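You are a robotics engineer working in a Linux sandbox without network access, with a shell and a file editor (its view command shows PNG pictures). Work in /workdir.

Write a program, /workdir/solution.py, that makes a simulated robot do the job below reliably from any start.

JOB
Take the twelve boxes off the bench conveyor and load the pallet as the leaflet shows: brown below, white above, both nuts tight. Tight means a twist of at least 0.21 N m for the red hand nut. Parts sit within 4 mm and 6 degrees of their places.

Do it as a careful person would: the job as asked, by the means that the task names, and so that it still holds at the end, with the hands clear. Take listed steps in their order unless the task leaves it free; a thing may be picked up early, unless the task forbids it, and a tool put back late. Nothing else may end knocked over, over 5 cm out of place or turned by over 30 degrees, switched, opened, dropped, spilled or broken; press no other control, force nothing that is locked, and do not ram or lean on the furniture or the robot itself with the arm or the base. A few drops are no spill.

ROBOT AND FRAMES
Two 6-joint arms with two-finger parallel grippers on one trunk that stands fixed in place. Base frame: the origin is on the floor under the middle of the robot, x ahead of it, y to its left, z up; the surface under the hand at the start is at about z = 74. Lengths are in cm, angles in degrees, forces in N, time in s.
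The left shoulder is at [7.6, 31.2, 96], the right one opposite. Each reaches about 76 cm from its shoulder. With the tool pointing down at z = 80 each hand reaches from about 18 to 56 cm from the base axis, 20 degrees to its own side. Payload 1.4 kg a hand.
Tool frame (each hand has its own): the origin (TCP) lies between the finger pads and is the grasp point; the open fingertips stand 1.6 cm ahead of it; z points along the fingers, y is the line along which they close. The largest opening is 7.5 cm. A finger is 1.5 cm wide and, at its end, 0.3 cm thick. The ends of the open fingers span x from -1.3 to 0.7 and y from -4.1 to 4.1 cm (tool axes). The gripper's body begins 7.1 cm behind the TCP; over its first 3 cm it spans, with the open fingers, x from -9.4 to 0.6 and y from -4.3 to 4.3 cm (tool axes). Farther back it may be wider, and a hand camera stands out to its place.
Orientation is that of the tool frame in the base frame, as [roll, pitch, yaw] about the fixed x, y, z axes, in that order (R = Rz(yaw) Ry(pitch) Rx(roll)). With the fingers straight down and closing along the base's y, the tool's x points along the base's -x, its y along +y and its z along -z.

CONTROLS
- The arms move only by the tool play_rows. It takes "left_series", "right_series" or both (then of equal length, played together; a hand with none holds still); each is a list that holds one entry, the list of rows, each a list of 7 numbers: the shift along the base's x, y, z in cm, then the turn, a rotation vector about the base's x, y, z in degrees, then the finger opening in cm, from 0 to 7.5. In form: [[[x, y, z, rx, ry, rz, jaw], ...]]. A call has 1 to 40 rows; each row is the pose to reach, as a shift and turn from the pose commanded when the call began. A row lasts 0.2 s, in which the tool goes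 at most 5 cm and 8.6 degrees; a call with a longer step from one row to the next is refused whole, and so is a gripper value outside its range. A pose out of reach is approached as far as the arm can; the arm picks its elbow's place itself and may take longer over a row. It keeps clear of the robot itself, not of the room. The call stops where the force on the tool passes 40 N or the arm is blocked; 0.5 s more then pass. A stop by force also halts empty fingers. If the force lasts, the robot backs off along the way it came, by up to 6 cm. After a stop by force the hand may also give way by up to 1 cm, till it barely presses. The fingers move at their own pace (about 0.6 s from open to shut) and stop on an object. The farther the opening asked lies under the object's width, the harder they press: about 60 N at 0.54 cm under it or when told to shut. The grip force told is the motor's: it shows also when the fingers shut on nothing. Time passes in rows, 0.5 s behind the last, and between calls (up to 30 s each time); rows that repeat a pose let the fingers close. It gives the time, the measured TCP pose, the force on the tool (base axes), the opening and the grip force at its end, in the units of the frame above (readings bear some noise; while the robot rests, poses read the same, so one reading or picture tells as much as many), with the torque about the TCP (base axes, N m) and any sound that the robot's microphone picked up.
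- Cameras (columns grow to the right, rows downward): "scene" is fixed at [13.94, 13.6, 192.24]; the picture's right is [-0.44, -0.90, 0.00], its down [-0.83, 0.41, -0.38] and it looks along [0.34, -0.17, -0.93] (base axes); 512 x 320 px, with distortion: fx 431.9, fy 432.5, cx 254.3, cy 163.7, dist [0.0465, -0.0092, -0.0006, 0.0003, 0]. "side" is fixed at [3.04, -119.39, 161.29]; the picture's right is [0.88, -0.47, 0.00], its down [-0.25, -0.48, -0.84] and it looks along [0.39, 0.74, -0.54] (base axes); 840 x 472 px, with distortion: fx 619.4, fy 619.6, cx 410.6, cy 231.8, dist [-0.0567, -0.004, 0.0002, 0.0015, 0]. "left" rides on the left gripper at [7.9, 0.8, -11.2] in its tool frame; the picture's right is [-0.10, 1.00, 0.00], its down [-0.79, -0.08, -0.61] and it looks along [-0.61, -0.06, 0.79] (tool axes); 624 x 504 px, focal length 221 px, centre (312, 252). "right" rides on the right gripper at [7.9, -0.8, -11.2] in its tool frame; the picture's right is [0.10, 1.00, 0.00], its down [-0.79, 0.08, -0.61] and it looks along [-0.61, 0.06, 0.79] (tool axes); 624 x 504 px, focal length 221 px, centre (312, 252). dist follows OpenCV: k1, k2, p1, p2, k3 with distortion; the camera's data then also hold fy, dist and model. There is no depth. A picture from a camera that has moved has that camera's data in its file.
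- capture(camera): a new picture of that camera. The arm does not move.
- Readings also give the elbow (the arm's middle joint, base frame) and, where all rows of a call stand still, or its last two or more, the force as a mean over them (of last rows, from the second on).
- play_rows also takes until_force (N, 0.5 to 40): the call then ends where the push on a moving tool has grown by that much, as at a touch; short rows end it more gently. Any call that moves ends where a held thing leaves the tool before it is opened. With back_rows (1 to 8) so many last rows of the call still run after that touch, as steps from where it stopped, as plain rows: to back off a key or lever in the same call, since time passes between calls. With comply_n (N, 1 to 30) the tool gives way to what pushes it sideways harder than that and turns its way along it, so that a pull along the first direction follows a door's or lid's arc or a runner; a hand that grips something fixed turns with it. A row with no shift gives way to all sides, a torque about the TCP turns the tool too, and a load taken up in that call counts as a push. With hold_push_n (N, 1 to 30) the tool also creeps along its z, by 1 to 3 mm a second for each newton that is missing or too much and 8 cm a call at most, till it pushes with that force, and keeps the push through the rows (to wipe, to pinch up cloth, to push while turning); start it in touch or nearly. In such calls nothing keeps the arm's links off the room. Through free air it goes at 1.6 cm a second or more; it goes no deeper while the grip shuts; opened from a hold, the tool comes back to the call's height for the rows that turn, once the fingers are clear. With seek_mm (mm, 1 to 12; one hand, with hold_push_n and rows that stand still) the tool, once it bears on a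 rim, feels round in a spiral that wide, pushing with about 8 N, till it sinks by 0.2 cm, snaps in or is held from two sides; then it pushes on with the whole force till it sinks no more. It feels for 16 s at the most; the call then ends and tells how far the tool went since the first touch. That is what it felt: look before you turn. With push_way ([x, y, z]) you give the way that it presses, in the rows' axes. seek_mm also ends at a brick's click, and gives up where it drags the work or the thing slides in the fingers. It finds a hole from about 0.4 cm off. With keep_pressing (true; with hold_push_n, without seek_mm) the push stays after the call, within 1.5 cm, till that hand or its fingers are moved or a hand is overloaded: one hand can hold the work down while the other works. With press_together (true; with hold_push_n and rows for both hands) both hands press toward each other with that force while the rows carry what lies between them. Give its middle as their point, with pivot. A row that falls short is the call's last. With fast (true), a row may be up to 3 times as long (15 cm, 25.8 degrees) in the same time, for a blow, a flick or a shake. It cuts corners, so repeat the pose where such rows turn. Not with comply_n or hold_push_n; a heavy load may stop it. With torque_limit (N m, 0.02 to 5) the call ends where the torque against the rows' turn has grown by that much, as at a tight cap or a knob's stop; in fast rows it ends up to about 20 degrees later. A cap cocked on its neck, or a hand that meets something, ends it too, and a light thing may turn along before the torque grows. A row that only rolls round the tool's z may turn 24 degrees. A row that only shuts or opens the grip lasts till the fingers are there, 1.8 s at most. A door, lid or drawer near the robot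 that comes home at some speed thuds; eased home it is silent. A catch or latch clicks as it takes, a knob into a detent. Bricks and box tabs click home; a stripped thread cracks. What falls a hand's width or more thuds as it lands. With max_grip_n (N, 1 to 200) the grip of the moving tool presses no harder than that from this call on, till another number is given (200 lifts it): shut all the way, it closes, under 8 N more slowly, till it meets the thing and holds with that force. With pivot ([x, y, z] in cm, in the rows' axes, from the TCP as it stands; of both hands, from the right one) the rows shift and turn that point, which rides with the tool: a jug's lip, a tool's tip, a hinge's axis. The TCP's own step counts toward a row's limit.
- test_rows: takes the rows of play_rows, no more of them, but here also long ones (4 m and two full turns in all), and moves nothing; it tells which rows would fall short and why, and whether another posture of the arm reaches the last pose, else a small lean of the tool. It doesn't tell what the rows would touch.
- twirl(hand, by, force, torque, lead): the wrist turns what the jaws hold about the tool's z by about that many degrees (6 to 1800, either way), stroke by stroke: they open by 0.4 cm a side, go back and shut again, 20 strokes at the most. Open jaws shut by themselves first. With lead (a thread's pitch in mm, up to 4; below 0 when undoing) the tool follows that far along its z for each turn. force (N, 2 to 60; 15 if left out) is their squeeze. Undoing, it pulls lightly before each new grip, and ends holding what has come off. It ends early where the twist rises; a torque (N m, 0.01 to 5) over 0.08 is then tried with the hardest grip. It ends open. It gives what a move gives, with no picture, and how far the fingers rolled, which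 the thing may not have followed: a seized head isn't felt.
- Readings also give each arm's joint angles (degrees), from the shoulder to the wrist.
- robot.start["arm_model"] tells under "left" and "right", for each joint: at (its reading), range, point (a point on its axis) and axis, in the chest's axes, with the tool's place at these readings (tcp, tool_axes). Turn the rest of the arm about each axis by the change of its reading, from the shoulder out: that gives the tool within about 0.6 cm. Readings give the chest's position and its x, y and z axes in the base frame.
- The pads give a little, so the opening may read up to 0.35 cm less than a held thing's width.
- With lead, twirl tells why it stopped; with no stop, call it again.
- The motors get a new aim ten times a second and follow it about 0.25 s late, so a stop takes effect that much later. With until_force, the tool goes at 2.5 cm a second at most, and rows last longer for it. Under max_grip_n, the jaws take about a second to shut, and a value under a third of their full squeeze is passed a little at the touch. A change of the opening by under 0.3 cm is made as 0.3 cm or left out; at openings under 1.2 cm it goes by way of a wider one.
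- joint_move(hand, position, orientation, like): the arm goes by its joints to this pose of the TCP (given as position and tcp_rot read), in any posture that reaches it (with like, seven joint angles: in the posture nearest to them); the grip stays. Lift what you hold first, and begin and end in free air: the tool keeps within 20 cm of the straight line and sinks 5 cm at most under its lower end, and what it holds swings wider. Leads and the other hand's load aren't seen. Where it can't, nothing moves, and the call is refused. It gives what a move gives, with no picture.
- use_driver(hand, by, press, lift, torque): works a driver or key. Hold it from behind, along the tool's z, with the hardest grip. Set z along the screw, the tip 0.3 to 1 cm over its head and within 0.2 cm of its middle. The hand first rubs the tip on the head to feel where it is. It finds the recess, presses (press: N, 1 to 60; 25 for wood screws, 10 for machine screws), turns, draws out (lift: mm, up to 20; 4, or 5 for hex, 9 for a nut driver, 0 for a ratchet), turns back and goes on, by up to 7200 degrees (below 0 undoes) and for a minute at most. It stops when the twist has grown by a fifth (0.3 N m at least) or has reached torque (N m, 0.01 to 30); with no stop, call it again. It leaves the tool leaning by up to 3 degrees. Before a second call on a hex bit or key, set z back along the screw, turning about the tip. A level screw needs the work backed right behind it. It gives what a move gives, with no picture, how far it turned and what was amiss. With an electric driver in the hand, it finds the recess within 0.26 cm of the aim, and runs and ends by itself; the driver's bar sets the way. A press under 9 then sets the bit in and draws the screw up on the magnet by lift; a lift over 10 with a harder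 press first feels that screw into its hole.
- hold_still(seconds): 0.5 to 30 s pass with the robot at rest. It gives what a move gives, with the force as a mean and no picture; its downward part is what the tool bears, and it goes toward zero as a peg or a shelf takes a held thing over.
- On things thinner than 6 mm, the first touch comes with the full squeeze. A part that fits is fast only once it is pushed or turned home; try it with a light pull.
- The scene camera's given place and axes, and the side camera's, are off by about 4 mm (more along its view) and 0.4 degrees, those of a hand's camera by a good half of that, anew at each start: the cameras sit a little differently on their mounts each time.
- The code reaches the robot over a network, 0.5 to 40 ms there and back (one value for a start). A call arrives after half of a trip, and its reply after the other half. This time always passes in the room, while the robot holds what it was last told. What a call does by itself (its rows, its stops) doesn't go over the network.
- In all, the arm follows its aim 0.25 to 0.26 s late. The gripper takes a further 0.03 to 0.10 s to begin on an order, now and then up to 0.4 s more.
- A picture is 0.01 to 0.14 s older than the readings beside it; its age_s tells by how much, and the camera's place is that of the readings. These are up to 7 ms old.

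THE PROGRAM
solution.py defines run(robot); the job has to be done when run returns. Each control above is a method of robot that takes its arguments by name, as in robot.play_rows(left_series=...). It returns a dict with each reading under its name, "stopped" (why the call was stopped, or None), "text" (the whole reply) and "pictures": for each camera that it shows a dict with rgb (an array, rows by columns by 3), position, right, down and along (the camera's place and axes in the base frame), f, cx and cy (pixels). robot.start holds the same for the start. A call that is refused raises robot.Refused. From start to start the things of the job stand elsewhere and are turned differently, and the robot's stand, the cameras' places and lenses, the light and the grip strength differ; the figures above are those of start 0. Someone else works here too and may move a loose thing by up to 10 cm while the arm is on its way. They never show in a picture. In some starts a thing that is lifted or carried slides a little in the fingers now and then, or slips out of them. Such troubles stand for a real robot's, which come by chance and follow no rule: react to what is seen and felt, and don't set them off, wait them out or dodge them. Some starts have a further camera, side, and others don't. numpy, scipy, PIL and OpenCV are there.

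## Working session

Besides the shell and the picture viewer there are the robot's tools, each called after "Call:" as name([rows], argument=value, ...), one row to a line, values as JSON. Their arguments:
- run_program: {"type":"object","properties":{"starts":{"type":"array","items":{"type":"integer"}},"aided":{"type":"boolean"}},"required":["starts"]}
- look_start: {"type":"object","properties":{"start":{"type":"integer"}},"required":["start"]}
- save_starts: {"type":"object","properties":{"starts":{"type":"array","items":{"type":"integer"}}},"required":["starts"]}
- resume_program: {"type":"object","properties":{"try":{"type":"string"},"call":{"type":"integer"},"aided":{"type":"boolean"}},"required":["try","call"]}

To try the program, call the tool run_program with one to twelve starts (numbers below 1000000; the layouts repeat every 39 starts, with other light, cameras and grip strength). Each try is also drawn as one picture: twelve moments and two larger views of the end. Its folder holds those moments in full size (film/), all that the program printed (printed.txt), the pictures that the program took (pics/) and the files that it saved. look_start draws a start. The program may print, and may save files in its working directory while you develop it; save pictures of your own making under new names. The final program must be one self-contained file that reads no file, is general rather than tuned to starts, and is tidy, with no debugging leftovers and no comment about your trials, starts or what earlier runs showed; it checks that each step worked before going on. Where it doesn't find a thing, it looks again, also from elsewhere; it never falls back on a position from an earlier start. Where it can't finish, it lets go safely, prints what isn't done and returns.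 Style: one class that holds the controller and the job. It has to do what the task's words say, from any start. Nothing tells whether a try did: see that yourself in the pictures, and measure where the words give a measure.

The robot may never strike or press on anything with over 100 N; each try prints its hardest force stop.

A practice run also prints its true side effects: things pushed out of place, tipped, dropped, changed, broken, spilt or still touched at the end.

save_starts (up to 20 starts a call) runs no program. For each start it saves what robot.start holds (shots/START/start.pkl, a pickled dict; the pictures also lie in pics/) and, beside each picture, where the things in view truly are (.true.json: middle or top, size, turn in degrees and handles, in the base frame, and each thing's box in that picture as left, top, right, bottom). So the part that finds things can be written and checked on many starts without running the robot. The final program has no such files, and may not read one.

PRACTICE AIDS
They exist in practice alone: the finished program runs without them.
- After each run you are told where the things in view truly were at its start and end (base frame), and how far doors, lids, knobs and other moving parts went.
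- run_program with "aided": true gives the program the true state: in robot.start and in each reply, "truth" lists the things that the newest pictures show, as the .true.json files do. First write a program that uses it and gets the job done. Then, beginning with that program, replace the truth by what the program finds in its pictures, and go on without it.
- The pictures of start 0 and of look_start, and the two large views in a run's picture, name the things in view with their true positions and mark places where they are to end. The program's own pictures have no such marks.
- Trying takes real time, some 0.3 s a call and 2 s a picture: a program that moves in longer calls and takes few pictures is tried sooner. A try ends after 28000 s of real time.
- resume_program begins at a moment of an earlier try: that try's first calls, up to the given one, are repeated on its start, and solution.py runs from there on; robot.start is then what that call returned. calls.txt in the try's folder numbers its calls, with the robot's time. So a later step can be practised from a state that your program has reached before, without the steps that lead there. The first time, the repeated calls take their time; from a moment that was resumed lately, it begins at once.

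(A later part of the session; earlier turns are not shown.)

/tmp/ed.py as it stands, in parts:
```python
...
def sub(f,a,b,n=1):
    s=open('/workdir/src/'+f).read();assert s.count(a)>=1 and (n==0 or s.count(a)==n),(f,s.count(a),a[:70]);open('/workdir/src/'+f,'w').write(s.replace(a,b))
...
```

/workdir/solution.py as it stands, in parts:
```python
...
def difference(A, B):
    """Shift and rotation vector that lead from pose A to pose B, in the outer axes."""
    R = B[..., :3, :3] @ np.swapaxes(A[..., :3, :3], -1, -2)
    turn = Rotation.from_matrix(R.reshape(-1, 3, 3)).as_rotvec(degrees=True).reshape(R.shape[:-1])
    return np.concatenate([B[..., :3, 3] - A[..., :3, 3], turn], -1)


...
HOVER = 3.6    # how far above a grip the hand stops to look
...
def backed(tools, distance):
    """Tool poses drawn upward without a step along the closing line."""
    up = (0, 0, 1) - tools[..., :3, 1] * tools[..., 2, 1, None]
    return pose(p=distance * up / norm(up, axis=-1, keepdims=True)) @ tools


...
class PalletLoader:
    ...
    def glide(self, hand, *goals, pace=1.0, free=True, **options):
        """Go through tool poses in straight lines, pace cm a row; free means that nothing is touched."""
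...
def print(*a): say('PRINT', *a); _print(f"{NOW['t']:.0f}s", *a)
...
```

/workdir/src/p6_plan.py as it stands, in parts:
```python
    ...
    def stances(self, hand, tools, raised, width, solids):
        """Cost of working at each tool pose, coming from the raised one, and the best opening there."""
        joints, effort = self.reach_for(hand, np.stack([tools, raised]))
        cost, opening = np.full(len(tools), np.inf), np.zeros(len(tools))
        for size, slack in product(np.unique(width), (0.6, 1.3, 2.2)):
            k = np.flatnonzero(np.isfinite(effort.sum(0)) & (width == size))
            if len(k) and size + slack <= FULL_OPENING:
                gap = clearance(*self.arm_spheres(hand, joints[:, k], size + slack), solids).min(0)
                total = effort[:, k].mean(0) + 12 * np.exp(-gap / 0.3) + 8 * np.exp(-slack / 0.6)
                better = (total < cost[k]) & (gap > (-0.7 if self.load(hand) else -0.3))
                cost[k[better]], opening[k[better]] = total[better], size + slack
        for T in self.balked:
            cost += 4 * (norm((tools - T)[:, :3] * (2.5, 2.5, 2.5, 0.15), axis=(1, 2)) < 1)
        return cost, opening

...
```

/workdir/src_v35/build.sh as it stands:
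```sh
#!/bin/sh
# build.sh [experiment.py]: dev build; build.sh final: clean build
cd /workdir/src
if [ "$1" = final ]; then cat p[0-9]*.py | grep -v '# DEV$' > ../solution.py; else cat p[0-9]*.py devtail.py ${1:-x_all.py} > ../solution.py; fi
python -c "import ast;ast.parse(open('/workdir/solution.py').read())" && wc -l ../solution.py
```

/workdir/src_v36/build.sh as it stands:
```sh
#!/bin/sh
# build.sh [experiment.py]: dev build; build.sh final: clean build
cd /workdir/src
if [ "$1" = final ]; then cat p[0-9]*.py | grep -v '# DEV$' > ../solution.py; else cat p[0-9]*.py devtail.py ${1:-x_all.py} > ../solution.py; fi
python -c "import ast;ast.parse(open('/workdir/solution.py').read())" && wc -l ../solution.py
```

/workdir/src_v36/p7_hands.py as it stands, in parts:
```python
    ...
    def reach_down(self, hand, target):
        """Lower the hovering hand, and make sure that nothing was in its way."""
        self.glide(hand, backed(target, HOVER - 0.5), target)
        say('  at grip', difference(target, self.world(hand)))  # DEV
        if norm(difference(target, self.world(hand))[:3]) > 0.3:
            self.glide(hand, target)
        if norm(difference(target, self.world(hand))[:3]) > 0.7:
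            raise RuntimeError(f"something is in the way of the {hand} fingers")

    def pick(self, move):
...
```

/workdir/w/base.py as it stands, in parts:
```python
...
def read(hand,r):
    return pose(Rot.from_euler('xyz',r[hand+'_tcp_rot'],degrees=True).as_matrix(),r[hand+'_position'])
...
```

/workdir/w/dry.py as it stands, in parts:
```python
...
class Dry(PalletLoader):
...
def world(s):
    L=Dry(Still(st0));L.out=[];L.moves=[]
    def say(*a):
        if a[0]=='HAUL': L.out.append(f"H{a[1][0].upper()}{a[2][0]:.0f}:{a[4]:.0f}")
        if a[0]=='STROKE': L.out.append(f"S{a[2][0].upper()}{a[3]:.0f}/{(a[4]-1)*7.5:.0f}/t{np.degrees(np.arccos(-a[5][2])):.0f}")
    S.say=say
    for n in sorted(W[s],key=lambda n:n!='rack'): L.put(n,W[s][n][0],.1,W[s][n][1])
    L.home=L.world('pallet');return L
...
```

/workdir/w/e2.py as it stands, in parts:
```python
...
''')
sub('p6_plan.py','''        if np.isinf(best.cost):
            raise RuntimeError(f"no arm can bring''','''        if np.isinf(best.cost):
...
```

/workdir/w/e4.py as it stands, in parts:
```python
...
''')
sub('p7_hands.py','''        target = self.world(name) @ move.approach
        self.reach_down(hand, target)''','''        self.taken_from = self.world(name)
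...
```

```bash
cd /workdir; cp -r src src_v37; cd w; cat ed.py; cat > e90.py <<'E'
from ed import *
sub('p7_hands.py','''        self.glide(hand, backed(target, HOVER - 0.5), target)
        say('  at grip', difference(target, self.world(hand)))  # DEV
        if norm(difference(target, self.world(hand))[:3]) > 0.3:
            self.glide(hand, target)
        if norm(difference(target, self.world(hand))[:3]) > 0.7:
            raise RuntimeError(f"something is in the way of the {hand} fingers")
''','''        goals = [backed(target, HOVER - 0.5), target]
        for tolerance in (0.3, 0.55, 0.7, 0.7):
            self.glide(hand, *goals)
            say('  at grip', difference(target, self.world(hand)))  # DEV
            miss, goals = difference(target, self.world(hand))[:3], [target]
            if norm(miss) < tolerance:
                return
            if miss[2] > 1.3:
                break
        raise RuntimeError(f"something is in the way of the {hand} fingers")
''')
sub('p6_plan.py','(0.6, 1.3, 2.2)','(0.6, 0.95, 1.3, 2.2)')
sub('p6_plan.py','8 * np.exp(-slack / 0.6)','20 * np.exp(-slack / 0.42)')
E
python e90.py; cd ../src; ./build.sh final; cd ..; awk 'length>120{print FILENAME": "FNR": "length}' solution.py; grep -n 'say\|DEV\|self\.off\b\|\.tried\|\.scores' solution.py
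cd w; (OMP_NUM_THREADS=1 python dry.py 19 21 38 2 1 36 > dryA.txt 2>&1 &) ; OMP_NUM_THREADS=1 python dry.py 7 3 26 30 5 12 > dryB.txt 2>&1; sleep 30; cat dryA.txt dryB.txt
```

```text
import re
def sub(f,a,b,n=1):
    s=open('/workdir/src/'+f).read();assert s.count(a)>=1 and (n==0 or s.count(a)==n),(f,s.count(a),a[:70]);open('/workdir/src/'+f,'w').write(s.replace(a,b))
def fn(f,name,new):
    "replace function/method `name` in file f"
    s=open('/workdir/src/'+f).read();m=re.search(r'^( *)def '+name+r'\(',s,re.M);assert m,name
    ind=m.group(1);e=re.search(r'\n\n+(?= {0,%d}[^ \n])'%len(ind),s[m.start():])
    end=m.start()+e.start() if e else len(s.rstrip('\n'))
    open('/workdir/src/'+f,'w').write(s[:m.start()]+new.strip('\n')+s[end:] if new else s[:m.start()]+s[end:].lstrip('\n'))
1949 ../solution.py
19 n1~R9 n2~R10 HR-10:2 b4R9 b1R5 b5R10 b2~L23 b2R4 w5~L6 b6L22 w3~L12 b3~L42 b3R8 peR5 w5~L20 w3R4 w4R6 w5R8 w1R11 w2L7 w6~L38 w6R3 p2R16 p3R15 p1L4 p4R4 ldR12 n1R5 n2R5 SR14/135/t28 SR7/180/t4 HR8:11 (90s)
21 HR-2:2 b4R13 b5R5 b1R9 b2~L20 b2R4 w5~L7 b6L21 w3~L8 b3~L48 b3R8 peR5 w5L14 w3R4 w4R5 w1R11 w2L6 w6~L45 w6R3 p2R16 p4R15 p1L4 p3R4 ldR12 n1R4 n2R4 SR7/180/t4 SR14/135/t28 (61s)
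38 n1~R11 HR-8:2 b4R11 b5R4 b1R9 b2~L21 b2R4 w3~L11 w5~L8 b6L29 b3~L39 b3R8 peR5 w3L15 w5R8 w4R5 w1R11 w2L6 w6~L34 w6R3 p1L7 p3R15 p2L5 p4R2 ldR13 n2R5 n1R5 SR15/90/t24 SR7/180/t4 HR8:12 (80s)
2 n1~R11 n2~R11 HR-9:2 b4R22 b5R6 b1L10 b2~L21 b2R6 w5~L5 b6L13 w3~L8 b3~L43 b3R11 peR5 w5L17 w4R4 w3R6 w1R17 w2L6 w6~L45 w6R4 p3R17 p2R15 p1L3 p4R4 ldR9 n1R5 n2R5 SR15/90/t24 SR7/180/t4 HR8:13 (87s)
1 b5R3 b4R5 b6R10 b2R9 b1L19 b3~L25 b3R3 peR5 w4R2 w5R2 w1R5 w2R6 w3L8 w6R15 p1R15 p2R9 p3R2 p4R2 ldR6 n2R3 n1R5 SR10/135/t12 SR7/180/t0 (36s)
36 b2R5 b6R5 b5R7 b4R7 b1~L18 b1R4 b3L7 peR5 w5R1 w2R4 w6R8 w3L7 w4R8 w1L6 p1R6 p2R6 p3R2 p4R2 ldR5 n2R4 n1R33 SR7/180/t4 SR7/180/t0 (52s)
7 n2~R10 HR-8:2 b4R22 b5R6 b1L14 b2~L21 b2R6 b6L19 w3~L9 b3~L35 b3R6 peR5 w3~L17 w3R5 w4R3 w5L10 w1R12 w2L6 w6~L43 w6R4 p2R20 p1R15 p3L4 p4R3 ldR12 n1R5 n2R5 SR15/90/t24 SR7/180/t4 HR8:9 (74s)
3 HR-4:2 HR-2:2 b1L11 b4R8 b5L4 b2L22 w3~L9 w5~L8 b6L27 b3~L46 b3R14 peR5 w3L6 w5R6 w1L5 w4R7 w2L3 w6L35 p1L4 p4R16 p2L4 p3R4 ldR11 n2R6 n1R5 SR7/180/t4 SR16/90/t28 HR8:10 (65s)
26 n1~R11 n2~R11 HR-10:2 b1L9 b4R12 b5L5 b2L22 b6L20 w3~L10 b3~L43 b3R12 peR6 w3L10 w4R15 w1L6 w2L16 w5L7 w6L25 p1L5 p4R16 p2L3 p3R3 ldR13 n1R7 n2R5 SR19/90/t36 SR8/180/t8 HL8:13 (76s)
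30 n1~R13 n2~R10 HR-6:2 b4R6 b5R5 b1R8 b6R11 b2L10 w3~L5 b3~L27 b3R3 peR5 w3~L15 w3R2 w4R2 w1R5 w5R6 w2L7 w6~L26 w6R3 p1L7 p2R10 p4R2 p3R2 ldR6 n1R5 n2R5 SR10/180/t8 SR7/180/t0 HR7:13 (102s)
5 b4R5 b5R6 b6R14 b2L5 b1~L18 b1R4 b3L9 peR5 w5R5 w3L4 w4R12 w2L5 w1L9 w6L8 p2R15 p1L4 p3R2 p4R5 ldR5 n2R5 n1R6 SR13/135/t24 SR7/180/t0 (48s)
12 n1~R12 n2~R10 HR-6:2 b2L6 b4R4 b5L5 b1L11 b6L9 w3~L6 b3~L28 b3R6 peR5 w3L4 w4R8 w5L4 w1L11 w2L3 w6L17 p1L4 p4R15 p2L3 p3R2 ldR5 n1R5 n2R5 SR15/90/t24 SR7/180/t4 HR7:13 (103s)
```

View /workdir/runs/037_start58/film.png

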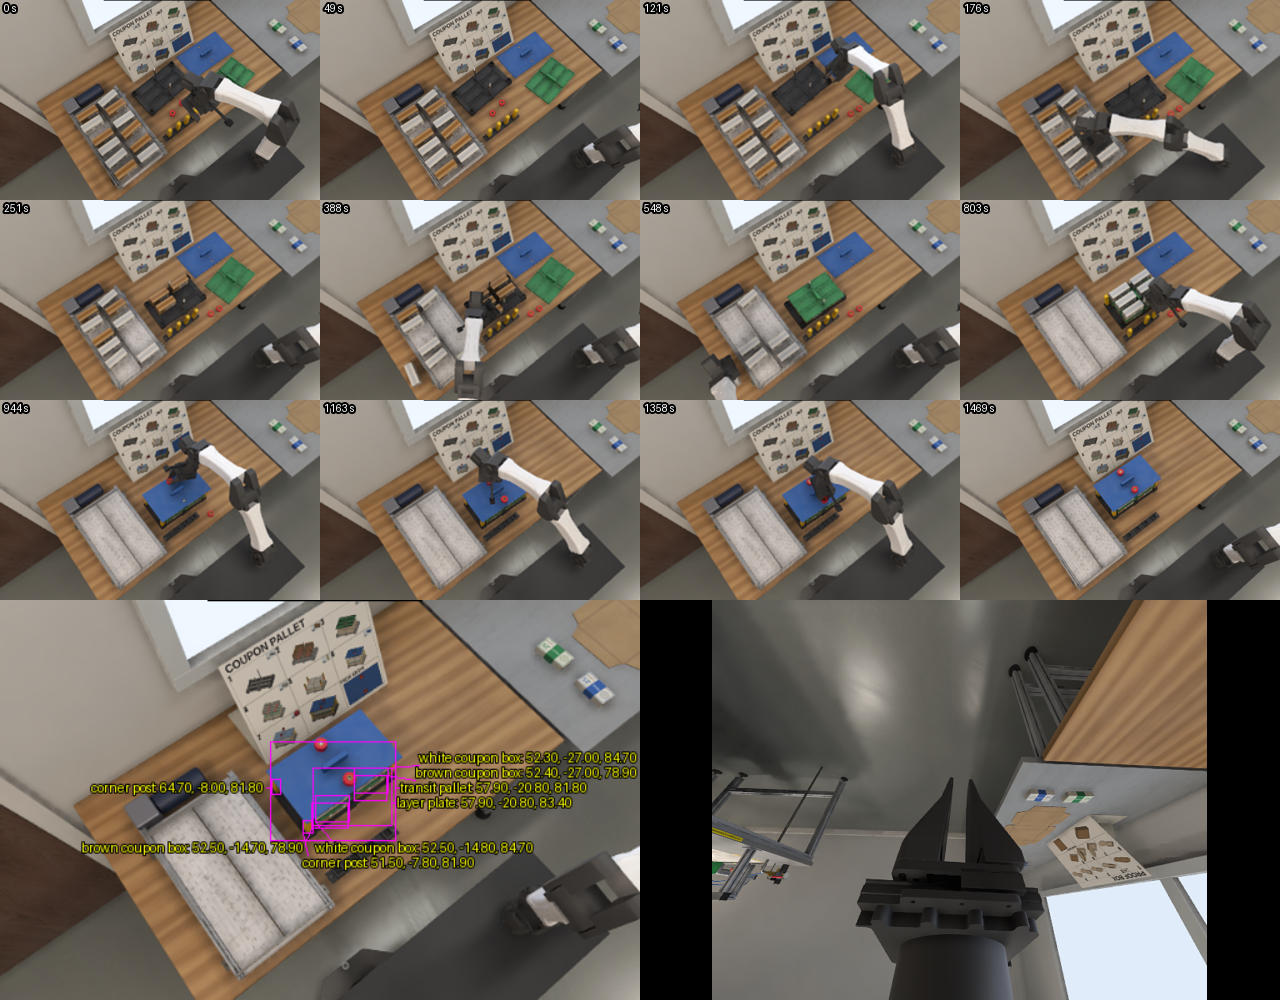

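```bash
cd /workdir; cat > w/lint.py <<'E'
import ast,collections,re
src=open('/workdir/solution.py').read();t=ast.parse(src)
loads=collections.Counter(n.id for n in ast.walk(t) if isinstance(n,ast.Name) and isinstance(n.ctx,ast.Load))
attrs=collections.Counter(n.attr for n in ast.walk(t) if isinstance(n,ast.Attribute) and isinstance(n.ctx,ast.Load))
for n in t.body:
    names=[n.name] if isinstance(n,(ast.FunctionDef,ast.ClassDef)) else [x.id for x in ast.walk(n) if isinstance(x,ast.Name) and isinstance(x.ctx,ast.Store)] if isinstance(n,ast.Assign) else [(a.asname or a.name) for a in n.names] if isinstance(n,(ast.Import,ast.ImportFrom)) else []
    for k in names:
        if not loads[k]: print('unused',k)
for f in ast.walk(t):
    if isinstance(f,ast.FunctionDef):
        if not loads[f.name] and not attrs[f.name]: print('unused def',f.name)
        st={x.id for x in ast.walk(f) if isinstance(x,ast.Name) and isinstance(x.ctx,ast.Store)}|{a.arg for a in f.args.args}
        ld={x.id for x in ast.walk(f) if isinstance(x,ast.Name) and isinstance(x.ctx,ast.Load)}
        for k in st-ld-{'_'}: print('unused var',f.name,k)
for n in ast.walk(t):
    if isinstance(n,ast.Attribute) and isinstance(n.ctx,ast.Store) and not attrs[n.attr]: print('unused attr',n.attr)
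    if isinstance(n,ast.Call) and getattr(n.func,'id','')=='Record':
        for k in n.keywords:
            if not attrs[k.arg]: print('unused field',k.arg)
E
python w/lint.py; grep -n 'truth\|open(\|pickle\|start [0-9]\|layout' solution.py; cp solution.py solution_v38.py; cp -r src src_v38
```

```text
unused def __init__
unused var grips self
```

Call:
run_program(starts=[136,138,153,155,143,120,122,129,156,128,149,151])

```text
start 136: the program ran to its end; ended at 1663 s after 866 calls; force stops 0; side effects: none; picture: runs/038_start136/film.png
truly, at the start (base frame, cm): transit pallet middle [61.2, -20.3, 81.8], turned -86.0 degrees; brown coupon box middle [37.3, 17.9, 81.7], turned -90.0 degrees; white coupon box middle [43.9, 18.5, 81.7], turned -86.0 degrees; white coupon box middle [50.1, 18.1, 81.7], turned -89.0 degrees; brown coupon box middle [55.3, 18.1, 81.7], turned -90.0 degrees; white coupon box middle [63.7, 18.8, 81.7], turned -92.0 degrees; brown coupon box middle [69.3, 17.8, 81.7], turned -91.0 degrees; white coupon box middle [37.3, 6.0, 81.7], turned -89.0 degrees; brown coupon box middle [42.7, 6.1, 81.7], turned -88.0 degrees; brown coupon box middle [50.7, 5.8, 81.7], turned -84.0 degrees; white coupon box middle [56.5, 5.9, 81.7], turned -90.0 degrees; brown coupon box middle [64.0, 5.4, 81.7], turned -90.0 degrees; white coupon box middle [69.8, 6.0, 81.7], turned -82.0 degrees; layer plate middle [43.3, -52.4, 75.8], turned -79.0 degrees; corner post middle [39.0, -7.7, 80.2], turned -90.0 degrees; corner post middle [39.0, -12.9, 80.2], turned -90.0 degrees
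truly, at the end (base frame, cm): transit pallet middle [57.8, -20.0, 81.8], turned -87.0 degrees; brown coupon box middle [63.8, -25.9, 78.9], turned -87.0 degrees; white coupon box middle [58.2, -26.1, 84.7], turned -88.0 degrees; white coupon box middle [52.0, -14.2, 84.7], turned -87.0 degrees; brown coupon box middle [58.2, -26.3, 78.9], turned -87.0 degrees; white coupon box middle [63.1, -13.6, 84.7], turned -87.0 degrees; brown coupon box middle [52.7, -26.3, 78.9], turned 93.0 degrees; white coupon box middle [63.7, -25.6, 84.7], turned -87.0 degrees; brown coupon box middle [63.0, -13.6, 78.9], turned -86.0 degrees; brown coupon box middle [57.4, -13.8, 78.9], turned -87.0 degrees; white coupon box middle [57.5, -13.9, 84.7], turned -87.0 degrees; brown coupon box middle [51.9, -14.1, 78.9], turned -86.0 degrees; white coupon box middle [52.7, -26.5, 84.7], turned -87.0 degrees; layer plate middle [57.8, -19.9, 83.4], turned -87.0 degrees; corner post middle [50.5, -7.5, 81.9], turned -87.0 degrees; corner post middle [63.7, -6.7, 81.8], turned -87.0 degrees
Trouble: nut 1 is not where it was
Trouble: brown box 5 is not where it was
Trouble: the right arm was stopped: stopped in row 6 (right hand): the held thing left the tool; the commanded pose is now the measured one
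nut 1 holds a twist of 0.45 N m
nut 2 holds a twist of 0.44 N m

start 138: the program ran to its end; ended at 1619 s after 806 calls; force stops 0; side effects: none; picture: runs/038_start138/film.png
truly, at the start (base frame, cm): transit pallet middle [52.9, -17.8, 81.8], turned 90.0 degrees; brown coupon box middle [37.3, 17.9, 81.7], turned -90.0 degrees; white coupon box middle [44.4, 18.4, 81.7], turned -94.0 degrees; white coupon box middle [50.1, 18.1, 81.7], turned -89.0 degrees; brown coupon box middle [55.9, 18.4, 81.7], turned -86.0 degrees; white coupon box middle [62.3, 17.7, 81.7], turned -89.0 degrees; brown coupon box middle [69.9, 18.4, 81.7], turned -91.0 degrees; white coupon box middle [37.1, 5.6, 81.7], turned -88.0 degrees; brown coupon box middle [44.3, 6.1, 81.7], turned -89.0 degrees; brown coupon box middle [50.1, 6.2, 81.7], turned -91.0 degrees; white coupon box middle [56.5, 5.9, 81.7], turned -90.0 degrees; brown coupon box middle [62.9, 6.2, 81.7], turned -90.0 degrees; white coupon box middle [69.7, 6.3, 81.7], turned -88.0 degrees; layer plate middle [41.0, -59.3, 75.8], turned 92.0 degrees; corner post middle [39.0, -7.7, 80.2], turned -90.0 degrees; corner post middle [39.0, -12.9, 80.2], turned -90.0 degrees
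truly, at the end (base frame, cm): transit pallet middle [51.0, -18.3, 81.8], turned 87.0 degrees; brown coupon box middle [50.8, -24.6, 78.9], turned -92.0 degrees; white coupon box middle [45.6, -12.0, 84.7], turned -94.0 degrees; brown coupon box middle [51.4, -12.3, 78.9], turned -93.0 degrees; white coupon box middle [56.7, -12.5, 84.7], turned -93.0 degrees; brown coupon box middle [45.1, -24.3, 78.9], turned 87.0 degrees; white coupon box middle [51.0, -12.2, 84.7], turned -93.0 degrees; brown coupon box middle [56.8, -12.4, 78.9], turned -92.0 degrees; brown coupon box middle [56.4, -24.8, 78.9], turned -93.0 degrees; white coupon box middle [56.1, -24.5, 84.7], turned -93.0 degrees; brown coupon box middle [45.6, -11.9, 78.9], turned -93.0 degrees; white coupon box middle [45.0, -24.1, 84.7], turned -93.0 degrees; layer plate middle [50.9, -18.3, 83.4], turned 87.0 degrees; corner post middle [45.0, -5.1, 81.8], turned -93.0 degrees; corner post middle [58.2, -5.7, 81.9], turned -92.0 degrees; corner post middle [57.0, -31.5, 81.9], turned -93.0 degrees
Trouble: brown box 6 is not where it was
Trouble: post 4 is not where it was
nut 2 holds a twist of 0.45 N m
nut 1 holds a twist of 0.49 N m

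start 153: the program ran to its end; ended at 1160 s after 627 calls; force stops 0; side effects: none; picture: runs/038_start153/film.png
truly, at the start (base frame, cm): transit pallet middle [42.9, -23.5, 81.8], turned -81.0 degrees; brown coupon box middle [22.3, 12.9, 81.7], turned -90.0 degrees; white coupon box middle [28.7, 13.0, 81.7], turned -89.0 degrees; white coupon box middle [34.4, 13.4, 81.7], turned -91.0 degrees; brown coupon box middle [42.0, 13.7, 81.7], turned -91.0 degrees; white coupon box middle [47.9, 13.1, 81.7], turned -89.0 degrees; brown coupon box middle [54.4, 13.2, 81.7], turned -88.0 degrees; white coupon box middle [23.4, 1.2, 81.7], turned -90.0 degrees; brown coupon box middle [28.7, 1.2, 81.7], turned -89.0 degrees; brown coupon box middle [34.0, 1.3, 81.7], turned -90.0 degrees; white coupon box middle [41.1, 0.8, 81.7], turned -91.0 degrees; brown coupon box middle [46.8, 1.1, 81.7], turned -92.0 degrees; white coupon box middle [54.3, 0.9, 81.7], turned -90.0 degrees; layer plate middle [25.3, -52.8, 75.8], turned -91.0 degrees; corner post middle [24.0, -12.7, 80.2], turned -90.0 degrees; corner post middle [24.0, -17.9, 80.2], turned -90.0 degrees
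truly, at the end (base frame, cm): transit pallet middle [42.9, -23.5, 81.8], turned -81.0 degrees; brown coupon box middle [36.4, -18.1, 78.9], turned -82.0 degrees; white coupon box middle [36.3, -18.3, 84.7], turned -82.0 degrees; white coupon box middle [38.1, -30.3, 84.7], turned 98.0 degrees; brown coupon box middle [42.2, -17.5, 78.9], turned -81.0 degrees; white coupon box middle [47.4, -16.5, 84.7], turned -82.0 degrees; brown coupon box middle [38.3, -30.3, 78.9], turned 99.0 degrees; white coupon box middle [41.8, -17.4, 84.7], turned -82.0 degrees; brown coupon box middle [43.9, -29.5, 78.9], turned 98.0 degrees; brown coupon box middle [47.5, -16.7, 78.9], turned -81.0 degrees; white coupon box middle [49.2, -28.8, 84.7], turned 99.0 degrees; brown coupon box middle [49.5, -28.7, 78.9], turned -81.0 degrees; white coupon box middle [43.7, -29.7, 84.7], turned -82.0 degrees; layer plate middle [42.8, -23.5, 83.4], turned -82.0 degrees; corner post middle [47.5, -9.8, 81.9], turned -81.0 degrees; corner post middle [51.3, -35.3, 81.9], turned 99.0 degrees
nut 2 holds a twist of 0.42 N m
nut 1 holds a twist of 0.43 N m

start 155: the program ran to its end; ended at 1483 s after 826 calls; force stops 0; side effects: none; picture: runs/038_start155/film.png
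truly, at the start (base frame, cm): transit pallet middle [58.7, -17.5, 81.8], turned -83.0 degrees; brown coupon box middle [37.3, 17.9, 81.7], turned -90.0 degrees; white coupon box middle [43.2, 18.3, 81.7], turned -86.0 degrees; white coupon box middle [49.7, 18.1, 81.7], turned -98.0 degrees; brown coupon box middle [56.5, 18.4, 81.7], turned -92.0 degrees; white coupon box middle [62.9, 18.1, 81.7], turned -89.0 degrees; brown coupon box middle [68.6, 17.9, 81.7], turned -88.0 degrees; white coupon box middle [37.3, 6.0, 81.7], turned -89.0 degrees; brown coupon box middle [43.6, 5.7, 81.7], turned -91.0 degrees; brown coupon box middle [50.1, 6.0, 81.7], turned -92.0 degrees; white coupon box middle [57.3, 5.6, 81.7], turned -90.0 degrees; brown coupon box middle [62.9, 6.2, 81.7], turned -90.0 degrees; white coupon box middle [69.1, 5.7, 81.7], turned -82.0 degrees; layer plate middle [42.4, -58.0, 75.8], turned 86.0 degrees; corner post middle [39.0, -7.7, 80.2], turned -90.0 degrees; corner post middle [39.0, -12.9, 80.2], turned -90.0 degrees
truly, at the end (base frame, cm): transit pallet middle [57.5, -17.4, 81.8], turned -87.0 degrees; brown coupon box middle [57.2, -11.2, 78.9], turned -87.0 degrees; white coupon box middle [57.8, -23.6, 84.7], turned -87.0 degrees; white coupon box middle [51.6, -11.5, 84.7], turned -86.0 degrees; brown coupon box middle [57.7, -23.7, 78.9], turned -87.0 degrees; white coupon box middle [62.7, -11.0, 84.7], turned 93.0 degrees; brown coupon box middle [52.4, -23.9, 78.9], turned 93.0 degrees; white coupon box middle [56.9, -11.3, 84.7], turned -86.0 degrees; brown coupon box middle [62.6, -10.8, 78.9], turned -86.0 degrees; brown coupon box middle [63.4, -23.3, 78.9], turned -87.0 degrees; white coupon box middle [63.2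, -23.0, 84.7], turned 93.0 degrees; brown coupon box middle [51.5, -11.5, 78.9], turned -86.0 degrees; white coupon box middle [52.2, -23.7, 84.7], turned -87.0 degrees; layer plate middle [57.4, -17.3, 83.4], turned 93.0 degrees; corner post middle [63.3, -4.1, 81.8], turned -177.0 degrees; corner post middle [50.1, -4.9, 81.9], turned -87.0 degrees
Trouble: post 2 is not where it was
Trouble: post 4 is not where it was
nut 1 holds a twist of 0.64 N m
nut 2 holds a twist of 0.47 N m

start 143: the program ran to its end; ended at 1602 s after 862 calls; force stops 0; side effects: none; picture: runs/038_start143/film.png
truly, at the start (base frame, cm): transit pallet middle [61.5, -5.9, 81.8], turned -89.0 degrees; brown coupon box middle [38.0, 33.0, 81.7], turned -86.0 degrees; white coupon box middle [43.7, 33.0, 81.7], turned -89.0 degrees; white coupon box middle [50.1, 33.1, 81.7], turned -89.0 degrees; brown coupon box middle [56.5, 33.2, 81.7], turned -91.0 degrees; white coupon box middle [62.9, 33.1, 81.7], turned -89.0 degrees; brown coupon box middle [69.4, 33.1, 81.7], turned -89.0 degrees; white coupon box middle [37.3, 21.0, 81.7], turned -89.0 degrees; brown coupon box middle [44.1, 21.1, 81.7], turned -84.0 degrees; brown coupon box middle [50.0, 20.3, 81.7], turned -89.0 degrees; white coupon box middle [56.4, 21.1, 81.7], turned -102.0 degrees; brown coupon box middle [63.6, 21.0, 81.7], turned -88.0 degrees; white coupon box middle [69.3, 21.2, 81.7], turned -91.0 degrees; layer plate middle [41.6, -43.0, 75.8], turned -97.0 degrees; corner post middle [39.0, 7.3, 80.2], turned -90.0 degrees; corner post middle [39.0, 2.1, 80.2], turned -90.0 degrees
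truly, at the end (base frame, cm): transit pallet middle [60.8, -6.4, 81.8], turned -97.0 degrees; brown coupon box middle [67.2, -0.9, 78.9], turned -97.0 degrees; white coupon box middle [61.6, -0.3, 84.7], turned 84.0 degrees; white coupon box middle [60.1, -12.4, 84.7], turned 83.0 degrees; brown coupon box middle [60.1, -12.4, 78.9], turned -97.0 degrees; white coupon box middle [66.9, -1.0, 84.7], turned 84.0 degrees; brown coupon box middle [54.6, -12.0, 78.9], turned -97.0 degrees; white coupon box middle [65.8, -13.1, 84.7], turned -96.0 degrees; brown coupon box middle [61.6, -0.2, 78.9], turned -96.0 degrees; brown coupon box middle [65.6, -13.2, 78.9], turned -97.0 degrees; white coupon box middle [56.1, 0.4, 84.7], turned 84.0 degrees; brown coupon box middle [56.2, 0.4, 78.9], turned -97.0 degrees; white coupon box middle [54.7, -11.9, 84.7], turned -96.0 degrees; layer plate middle [60.8, -6.4, 83.4], turned -96.0 degrees; corner post middle [69.0, 5.6, 81.8], turned -97.0 degrees; corner post middle [55.9, 7.2, 81.9], turned 174.0 degrees
Trouble: post 4 is not where it was
nut 1 holds a twist of 0.51 N m
nut 2 holds a twist of 0.50 N m
Trouble: the left arm was stopped: stopped in row 2 (left hand): the arm was blocked (hand on something outside); the commanded pose is now the measured one

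start 120: the program ran to its end; ended at 1413 s after 782 calls; force stops 0; side effects: none; picture: runs/038_start120/film.png
truly, at the start (base frame, cm): transit pallet middle [56.0, -7.7, 81.8], turned 113.0 degrees; brown coupon box middle [37.3, 27.9, 81.7], turned -90.0 degrees; white coupon box middle [43.7, 28.0, 81.7], turned -89.0 degrees; white coupon box middle [50.1, 28.1, 81.7], turned -89.0 degrees; brown coupon box middle [56.5, 28.2, 81.7], turned -91.0 degrees; white coupon box middle [61.8, 28.9, 81.7], turned -88.0 degrees; brown coupon box middle [69.9, 28.3, 81.7], turned -84.0 degrees; white coupon box middle [37.4, 15.6, 81.7], turned -91.0 degrees; brown coupon box middle [43.7, 16.2, 81.7], turned -89.0 degrees; brown coupon box middle [49.2, 16.6, 81.7], turned -89.0 degrees; white coupon box middle [57.6, 15.9, 81.7], turned -91.0 degrees; brown coupon box middle [62.9, 16.2, 81.7], turned -90.0 degrees; white coupon box middle [69.3, 16.4, 81.7], turned -95.0 degrees; layer plate middle [43.4, -42.9, 75.8], turned -92.0 degrees; corner post middle [39.0, 2.3, 80.2], turned -90.0 degrees; corner post middle [39.0, -2.9, 80.2], turned -90.0 degrees
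truly, at the end (base frame, cm): transit pallet middle [55.4, -7.6, 81.8], turned 101.0 degrees; brown coupon box middle [59.6, -0.5, 78.9], turned -79.0 degrees; white coupon box middle [54.1, -1.6, 84.7], turned -79.0 degrees; white coupon box middle [48.7, -2.6, 84.7], turned -79.0 degrees; brown coupon box middle [56.6, -13.8, 78.9], turned 101.0 degrees; white coupon box middle [62.1, -12.4, 84.7], turned 101.0 degrees; brown coupon box middle [51.2, -14.7, 78.9], turned -79.0 degrees; white coupon box middle [56.7, -13.6, 84.7], turned -79.0 degrees; brown coupon box middle [62.2, -12.7, 78.9], turned -79.0 degrees; brown coupon box middle [54.2, -1.5, 78.9], turned -79.0 degrees; white coupon box middle [59.7, -0.4, 84.7], turned -79.0 degrees; brown coupon box middle [48.8, -2.6, 78.9], turned -79.0 degrees; white coupon box middle [51.1, -14.7, 84.7], turned -79.0 degrees; layer plate middle [55.4, -7.5, 83.4], turned -79.0 degrees; corner post middle [59.5, 6.3, 81.8], turned -169.0 degrees; corner post middle [46.5, 3.8, 81.9], turned -169.0 degrees
nut 2 holds a twist of 0.42 N m
nut 1 holds a twist of 0.60 N m

start 122: the program ran to its end; ended at 1528 s after 793 calls; force stops 0; side effects: none; picture: runs/038_start122/film.png
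truly, at the start (base frame, cm): transit pallet middle [47.8, -13.4, 81.8], turned -81.0 degrees; brown coupon box middle [27.7, 23.6, 81.7], turned -86.0 degrees; white coupon box middle [33.7, 23.0, 81.7], turned -89.0 degrees; white coupon box middle [40.1, 23.1, 81.7], turned -89.0 degrees; brown coupon box middle [46.8, 23.0, 81.7], turned -83.0 degrees; white coupon box middle [52.9, 23.1, 81.7], turned -89.0 degrees; brown coupon box middle [59.9, 22.9, 81.7], turned -91.0 degrees; white coupon box middle [27.3, 11.0, 81.7], turned -89.0 degrees; brown coupon box middle [33.7, 11.2, 81.7], turned -89.0 degrees; brown coupon box middle [39.5, 10.2, 81.7], turned -94.0 degrees; white coupon box middle [46.9, 10.8, 81.7], turned -93.0 degrees; brown coupon box middle [52.9, 11.2, 81.7], turned -90.0 degrees; white coupon box middle [58.7, 11.0, 81.7], turned -87.0 degrees; layer plate middle [31.8, -46.7, 75.8], turned -84.0 degrees; corner post middle [29.0, -2.7, 80.2], turned -90.0 degrees; corner post middle [29.0, -7.9, 80.2], turned -90.0 degrees
truly, at the end (base frame, cm): transit pallet middle [47.8, -13.4, 81.8], turned -81.0 degrees; brown coupon box middle [43.2, -20.5, 78.9], turned -81.0 degrees; white coupon box middle [46.9, -7.4, 84.7], turned -82.0 degrees; white coupon box middle [48.8, -19.5, 84.7], turned -82.0 degrees; brown coupon box middle [46.8, -7.3, 78.9], turned -81.0 degrees; white coupon box middle [52.6, -6.6, 84.7], turned -82.0 degrees; brown coupon box middle [41.3, -8.1, 78.9], turned -81.0 degrees; white coupon box middle [43.2, -20.3, 84.7], turned -83.0 degrees; brown coupon box middle [52.3, -6.6, 78.9], turned -81.0 degrees; brown coupon box middle [54.4, -18.7, 78.9], turned -81.0 degrees; white coupon box middle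 [54.3, -18.8, 84.7], turned -82.0 degrees; brown coupon box middle [48.8, -19.5, 78.9], turned -82.0 degrees; white coupon box middle [41.5, -8.2, 84.7], turned -82.0 degrees; layer plate middle [47.9, -13.4, 83.4], turned -82.0 degrees; corner post middle [39.3, -1.7, 81.8], turned -171.0 degrees; corner post middle [56.3, -25.2, 81.9], turned 99.0 degrees
Trouble: the right arm was stopped: stopped in row 6 (right hand): the held thing left the tool; the commanded pose is now the measured one
Trouble: the right arm was stopped: stopped in row 3 (right hand): the held thing left the tool; the commanded pose is now the measured one
Trouble: the left arm was stopped: stopped in row 4 (left hand): the arm was blocked; the commanded pose is now the measured one
Trouble: the left arm has no clear way
Trouble: post 1 is not where it was
Trouble: the left camera does not see what it should
Trouble: the left camera does not see what it should
nut 1 holds a twist of 0.66 N m
nut 2 holds a twist of 0.64 N m

start 129: the program ran to its end; ended at 1465 s after 792 calls; force stops 0; side effects: none; picture: runs/038_start129/film.png
truly, at the start (base frame, cm): transit pallet middle [54.1, -8.1, 81.8], turned -85.0 degrees; brown coupon box middle [32.0, 28.1, 81.7], turned -88.0 degrees; white coupon box middle [38.2, 28.8, 81.7], turned -87.0 degrees; white coupon box middle [44.2, 28.2, 81.7], turned -97.0 degrees; brown coupon box middle [51.5, 28.2, 81.7], turned -91.0 degrees; white coupon box middle [58.8, 28.1, 81.7], turned -93.0 degrees; brown coupon box middle [64.3, 27.8, 81.7], turned -91.0 degrees; white coupon box middle [32.3, 16.0, 81.7], turned -89.0 degrees; brown coupon box middle [38.2, 15.7, 81.7], turned -86.0 degrees; brown coupon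 box middle [44.8, 15.1, 81.7], turned -90.0 degrees; white coupon box middle [50.9, 15.4, 81.7], turned -93.0 degrees; brown coupon box middle [57.9, 16.2, 81.7], turned -90.0 degrees; white coupon box middle [64.6, 15.4, 81.7], turned -94.0 degrees; layer plate middle [36.4, -43.6, 75.8], turned -86.0 degrees; corner post middle [34.0, 2.3, 80.2], turned -90.0 degrees; corner post middle [34.0, -2.9, 80.2], turned -90.0 degrees
truly, at the end (base frame, cm): transit pallet middle [53.4, -8.4, 81.8], turned -85.0 degrees; brown coupon box middle [53.8, -14.7, 78.9], turned -85.0 degrees; white coupon box middle [52.6, -2.4, 84.7], turned -84.0 degrees; white coupon box middle [47.1, -2.9, 84.7], turned 96.0 degrees; brown coupon box middle [58.3, -1.8, 78.9], turned -85.0 degrees; white coupon box middle [59.4, -14.1, 84.7], turned -84.0 degrees; brown coupon box middle [48.5, -15.0, 78.9], turned -85.0 degrees; white coupon box middle [54.1, -14.6, 84.7], turned -84.0 degrees; brown coupon box middle [59.6, -14.1, 78.9], turned -84.0 degrees; brown coupon box middle [52.9, -2.3, 78.9], turned -85.0 degrees; white coupon box middle [58.4, -1.7, 84.7], turned -84.0 degrees; brown coupon box middle [47.2, -2.8, 78.9], turned -85.0 degrees; white coupon box middle [48.4, -15.0, 84.7], turned -85.0 degrees; layer plate middle [53.3, -8.4, 83.4], turned -84.0 degrees; corner post middle [58.7, 5.0, 81.8], turned -85.0 degrees; corner post middle [45.6, 3.8, 81.9], turned -84.0 degrees
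Trouble: the left arm was stopped: stopped in row 18 (left hand): the arm was blocked; the commanded pose is now the measured one
nut 1 holds a twist of 0.51 N m
nut 2 holds a twist of 0.50 N m

start 156: the program ran to its end; ended at 6104 s after 2083 calls; force stops 0; side effects: none; picture: runs/038_start156/film.png
truly, at the start (base frame, cm): transit pallet middle [58.9, -7.2, 81.8], turned -77.0 degrees; brown coupon box middle [38.3, 27.6, 81.7], turned -92.0 degrees; white coupon box middle [43.7, 28.0, 81.7], turned -89.0 degrees; white coupon box middle [50.1, 28.1, 81.7], turned -89.0 degrees; brown coupon box middle [56.5, 28.2, 81.7], turned -91.0 degrees; white coupon box middle [63.0, 28.6, 81.7], turned -90.0 degrees; brown coupon box middle [69.1, 28.9, 81.7], turned -90.0 degrees; white coupon box middle [38.5, 15.7, 81.7], turned 88.0 degrees; brown coupon box middle [43.7, 16.2, 81.7], turned -89.0 degrees; brown coupon box middle [50.0, 15.7, 81.7], turned -90.0 degrees; white coupon box middle [56.5, 15.9, 81.7], turned -90.0 degrees; brown coupon box middle [62.8, 16.7, 81.7], turned -92.0 degrees; white coupon box middle [69.3, 16.2, 81.7], turned -91.0 degrees; layer plate middle [41.2, -44.4, 75.8], turned -93.0 degrees; corner post middle [39.0, 2.3, 80.2], turned -90.0 degrees; corner post middle [39.0, -2.9, 80.2], turned -90.0 degrees
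truly, at the end (base frame, cm): transit pallet middle [51.6, -7.4, 82.0], turned -77.0 degrees; brown coupon box middle [50.2, -1.5, 79.1], turned 103.0 degrees; white coupon box middle [55.9, 0.0, 84.8], turned -77.0 degrees; white coupon box middle [47.8, -14.4, 85.1], turned -77.0 degrees; brown coupon box middle [52.9, -13.6, 79.1], turned -77.0 degrees; white coupon box middle [50.5, -1.2, 84.9], turned -77.0 degrees; brown coupon box middle [44.6, -2.6, 79.3], turned 103.0 degrees; white coupon box middle [53.3, -13.3, 84.9], turned 103.0 degrees; brown coupon box middle [58.3, -12.3, 79.0], turned -77.0 degrees; brown coupon box middle [55.4, -0.2, 79.0], turned -77.0 degrees; white coupon box middle [58.7, -12.0, 84.8], turned 102.0 degrees; brown coupon box middle [47.5, -14.8, 79.3], turned -77.0 degrees; white coupon box middle [44.9, -2.7, 85.1], turned -77.0 degrees; layer plate middle [51.7, -7.3, 83.6], turned -77.0 degrees; corner post middle [55.1, 6.6, 81.9], turned -166.0 degrees; corner post middle [42.2, 3.6, 82.3], turned -167.0 degrees
Trouble: pallet is not where it was
Trouble: the left arm was stopped: stopped in row 6 (left hand): the held thing left the tool; the commanded pose is now the measured one
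Trouble: the left arm was stopped: stopped in row 3 (left hand): the held thing left the tool; the commanded pose is now the measured one
Trouble: the left camera does not see what it should
Trouble: the left camera does not see what it should
Trouble: a lid part does not stay in its seat
Trouble: a lid part does not stay in its seat
Trouble: a lid part does not stay in its seat
Trouble: a lid part does not stay in its seat
Trouble: a lid part does not stay in its seat
Trouble: a lid part does not stay in its seat
Trouble: a lid part does not stay in its seat
Trouble: a lid part does not stay in its seat
Trouble: a lid part does not stay in its seat
Trouble: a lid part does not stay in its seat
Trouble: a lid part does not stay in its seat
Trouble: a lid part does not stay in its seat
Not done: lay the lid on; put the nuts on; tighten the first nut; tighten the second nut; put the pallet back; clear the hands

start 128: the program ran to its end; ended at 1442 s after 782 calls; force stops 0; side effects: none; picture: runs/038_start128/film.png
truly, at the start (base frame, cm): transit pallet middle [56.7, -4.6, 81.8], turned -88.0 degrees; brown coupon box middle [32.3, 32.9, 81.7], turned -90.0 degrees; white coupon box middle [38.7, 33.0, 81.7], turned -83.0 degrees; white coupon box middle [45.1, 33.1, 81.7], turned -89.0 degrees; brown coupon box middle [51.2, 32.7, 81.7], turned -98.0 degrees; white coupon box middle [58.4, 33.4, 81.7], turned -87.0 degrees; brown coupon box middle [64.8, 33.1, 81.7], turned -93.0 degrees; white coupon box middle [32.3, 20.1, 81.7], turned -89.0 degrees; brown coupon box middle [38.0, 20.3, 81.7], turned -87.0 degrees; brown coupon box middle [45.1, 21.2, 81.7], turned -91.0 degrees; white coupon box middle [52.5, 20.9, 81.7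], turned -88.0 degrees; brown coupon box middle [57.9, 21.2, 81.7], turned -90.0 degrees; white coupon box middle [65.3, 20.5, 81.7], turned -87.0 degrees; layer plate middle [35.3, -34.3, 75.8], turned -88.0 degrees; corner post middle [34.0, 7.3, 80.2], turned -90.0 degrees; corner post middle [34.0, 2.1, 80.2], turned -90.0 degrees
truly, at the end (base frame, cm): transit pallet middle [55.0, -3.8, 81.8], turned -80.0 degrees; brown coupon box middle [56.2, -9.8, 78.9], turned 100.0 degrees; white coupon box middle [56.1, -10.1, 84.7], turned -80.0 degrees; white coupon box middle [48.4, 1.1, 84.7], turned 101.0 degrees; brown coupon box middle [54.0, 2.2, 78.9], turned -80.0 degrees; white coupon box middle [59.3, 3.0, 84.7], turned -79.0 degrees; brown coupon box middle [50.8, -10.8, 78.9], turned -80.0 degrees; white coupon box middle [61.6, -9.0, 84.7], turned -80.0 degrees; brown coupon box middle [61.8, -8.9, 78.9], turned -80.0 degrees; brown coupon box middle [59.3, 3.3, 78.9], turned 100.0 degrees; white coupon box middle [53.6, 2.2, 84.7], turned -79.0 degrees; brown coupon box middle [48.4, 1.3, 78.9], turned -80.0 degrees; white coupon box middle [50.6, -10.9, 84.7], turned -80.0 degrees; layer plate middle [54.9, -3.9, 83.4], turned -79.0 degrees; corner post middle [59.2, 10.0, 81.8], turned -80.0 degrees; corner post middle [46.3, 7.7, 81.9], turned -79.0 degrees
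Trouble: the left arm was stopped: stopped in row 4 (left hand): the held thing left the tool; the commanded pose is now the measured one
nut 1 holds a twist of 0.44 N m
nut 2 holds a twist of 0.62 N m
Trouble: the right arm was stopped: stopped in row 1 (right hand): the arm was blocked (hand on something outside); the commanded pose is now the measured one

start 149: the program ran to its end; ended at 1175 s after 671 calls; force stops 0; side effects: none; picture: runs/038_start149/film.png
truly, at the start (base frame, cm): transit pallet middle [50.0, -13.7, 81.8], turned -81.0 degrees; brown coupon box middle [27.3, 22.9, 81.7], turned -90.0 degrees; white coupon box middle [33.7, 23.0, 81.7], turned -89.0 degrees; white coupon box middle [39.6, 23.0, 81.7], turned -95.0 degrees; brown coupon box middle [46.5, 23.2, 81.7], turned -91.0 degrees; white coupon box middle [52.6, 22.9, 81.7], turned -95.0 degrees; brown coupon box middle [59.9, 23.5, 81.7], turned -87.0 degrees; white coupon box middle [28.2, 11.2, 81.7], turned -88.0 degrees; brown coupon box middle [34.2, 11.1, 81.7], turned -89.0 degrees; brown coupon box middle [40.1, 11.2, 81.7], turned -91.0 degrees; white coupon box middle [46.5, 10.9, 81.7], turned -90.0 degrees; brown coupon box middle [52.9, 11.2, 81.7], turned -90.0 degrees; white coupon box middle [60.4, 11.3, 81.7], turned -91.0 degrees; layer plate middle [30.8, -49.1, 75.8], turned -93.0 degrees; corner post middle [29.0, -2.7, 80.2], turned -90.0 degrees; corner post middle [29.0, -7.9, 80.2], turned -90.0 degrees
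truly, at the end (base frame, cm): transit pallet middle [48.1, -14.0, 81.8], turned -83.0 degrees; brown coupon box middle [43.3, -20.9, 78.9], turned -83.0 degrees; white coupon box middle [47.5, -7.8, 84.7], turned -82.0 degrees; white coupon box middle [49.0, -20.1, 84.7], turned -82.0 degrees; brown coupon box middle [47.3, -8.0, 78.9], turned -83.0 degrees; white coupon box middle [43.5, -20.9, 84.7], turned -83.0 degrees; brown coupon box middle [41.7, -8.7, 78.9], turned -83.0 degrees; white coupon box middle [53.1, -7.1, 84.7], turned -82.0 degrees; brown coupon box middle [54.4, -19.3, 78.9], turned -83.0 degrees; brown coupon box middle [49.0, -20.0, 78.9], turned 97.0 degrees; white coupon box middle [54.6, -19.3, 84.7], turned -83.0 degrees; brown coupon box middle [52.9, -7.0, 78.9], turned -83.0 degrees; white coupon box middle [42.0, -8.5, 84.7], turned -83.0 degrees; layer plate middle [48.2, -14.0, 83.4], turned -83.0 degrees; corner post middle [53.1, -0.4, 81.9], turned -83.0 degrees; corner post middle [56.3, -25.9, 81.9], turned 97.0 degrees
nut 1 holds a twist of 0.53 N m
nut 2 holds a twist of 0.52 N m

start 151: the program ran to its end; ended at 1394 s after 779 calls; force stops 0; side effects: none; picture: runs/038_start151/film.png
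truly, at the start (base frame, cm): transit pallet middle [55.1, -15.1, 81.8], turned -97.0 degrees; brown coupon box middle [32.5, 22.7, 81.7], turned -85.0 degrees; white coupon box middle [38.7, 23.0, 81.7], turned -89.0 degrees; white coupon box middle [45.1, 23.1, 81.7], turned -89.0 degrees; brown coupon box middle [50.9, 23.3, 81.7], turned -91.0 degrees; white coupon box middle [57.9, 23.1, 81.7], turned -89.0 degrees; brown coupon box middle [64.3, 22.8, 81.7], turned -91.0 degrees; white coupon box middle [32.3, 11.0, 81.7], turned -89.0 degrees; brown coupon box middle [37.9, 10.5, 81.7], turned -86.0 degrees; brown coupon box middle [45.4, 10.3, 81.7], turned -88.0 degrees; white coupon box middle [51.5, 10.9, 81.7], turned -90.0 degrees; brown coupon box middle [57.5, 10.5, 81.7], turned -86.0 degrees; white coupon box middle [64.3, 11.2, 81.7], turned -91.0 degrees; layer plate middle [35.1, -45.1, 75.8], turned -90.0 degrees; corner post middle [34.0, -2.7, 80.2], turned -90.0 degrees; corner post middle [34.0, -7.9, 80.2], turned -90.0 degrees
truly, at the end (base frame, cm): transit pallet middle [55.1, -14.4, 81.8], turned -94.0 degrees; brown coupon box middle [55.4, -8.3, 78.9], turned -94.0 degrees; white coupon box middle [55.5, -8.3, 84.7], turned -94.0 degrees; white coupon box middle [49.9, -7.8, 84.7], turned -94.0 degrees; brown coupon box middle [54.7, -20.6, 78.9], turned 86.0 degrees; white coupon box middle [60.9, -8.7, 84.7], turned -94.0 degrees; brown coupon box middle [49.2, -20.0, 78.9], turned 86.0 degrees; white coupon box middle [60.0, -20.8, 84.7], turned -94.0 degrees; brown coupon box middle [61.2, -8.6, 78.9], turned -94.0 degrees; brown coupon box middle [60.3, -21.0, 78.9], turned -94.0 degrees; white coupon box middle [54.6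, -20.5, 84.7], turned -94.0 degrees; brown coupon box middle [49.9, -8.0, 78.9], turned -94.0 degrees; white coupon box middle [49.0, -20.1, 84.7], turned -94.0 degrees; layer plate middle [55.0, -14.3, 83.4], turned -94.0 degrees; corner post middle [62.5, -1.9, 81.9], turned 176.0 degrees; corner post middle [60.8, -27.7, 81.9], turned 86.0 degrees
Trouble: the left arm was stopped: stopped in row 3 (left hand): the held thing left the tool; the commanded pose is now the measured one
nut 1 holds a twist of 0.45 N m
nut 2 holds a twist of 0.55 N m
```

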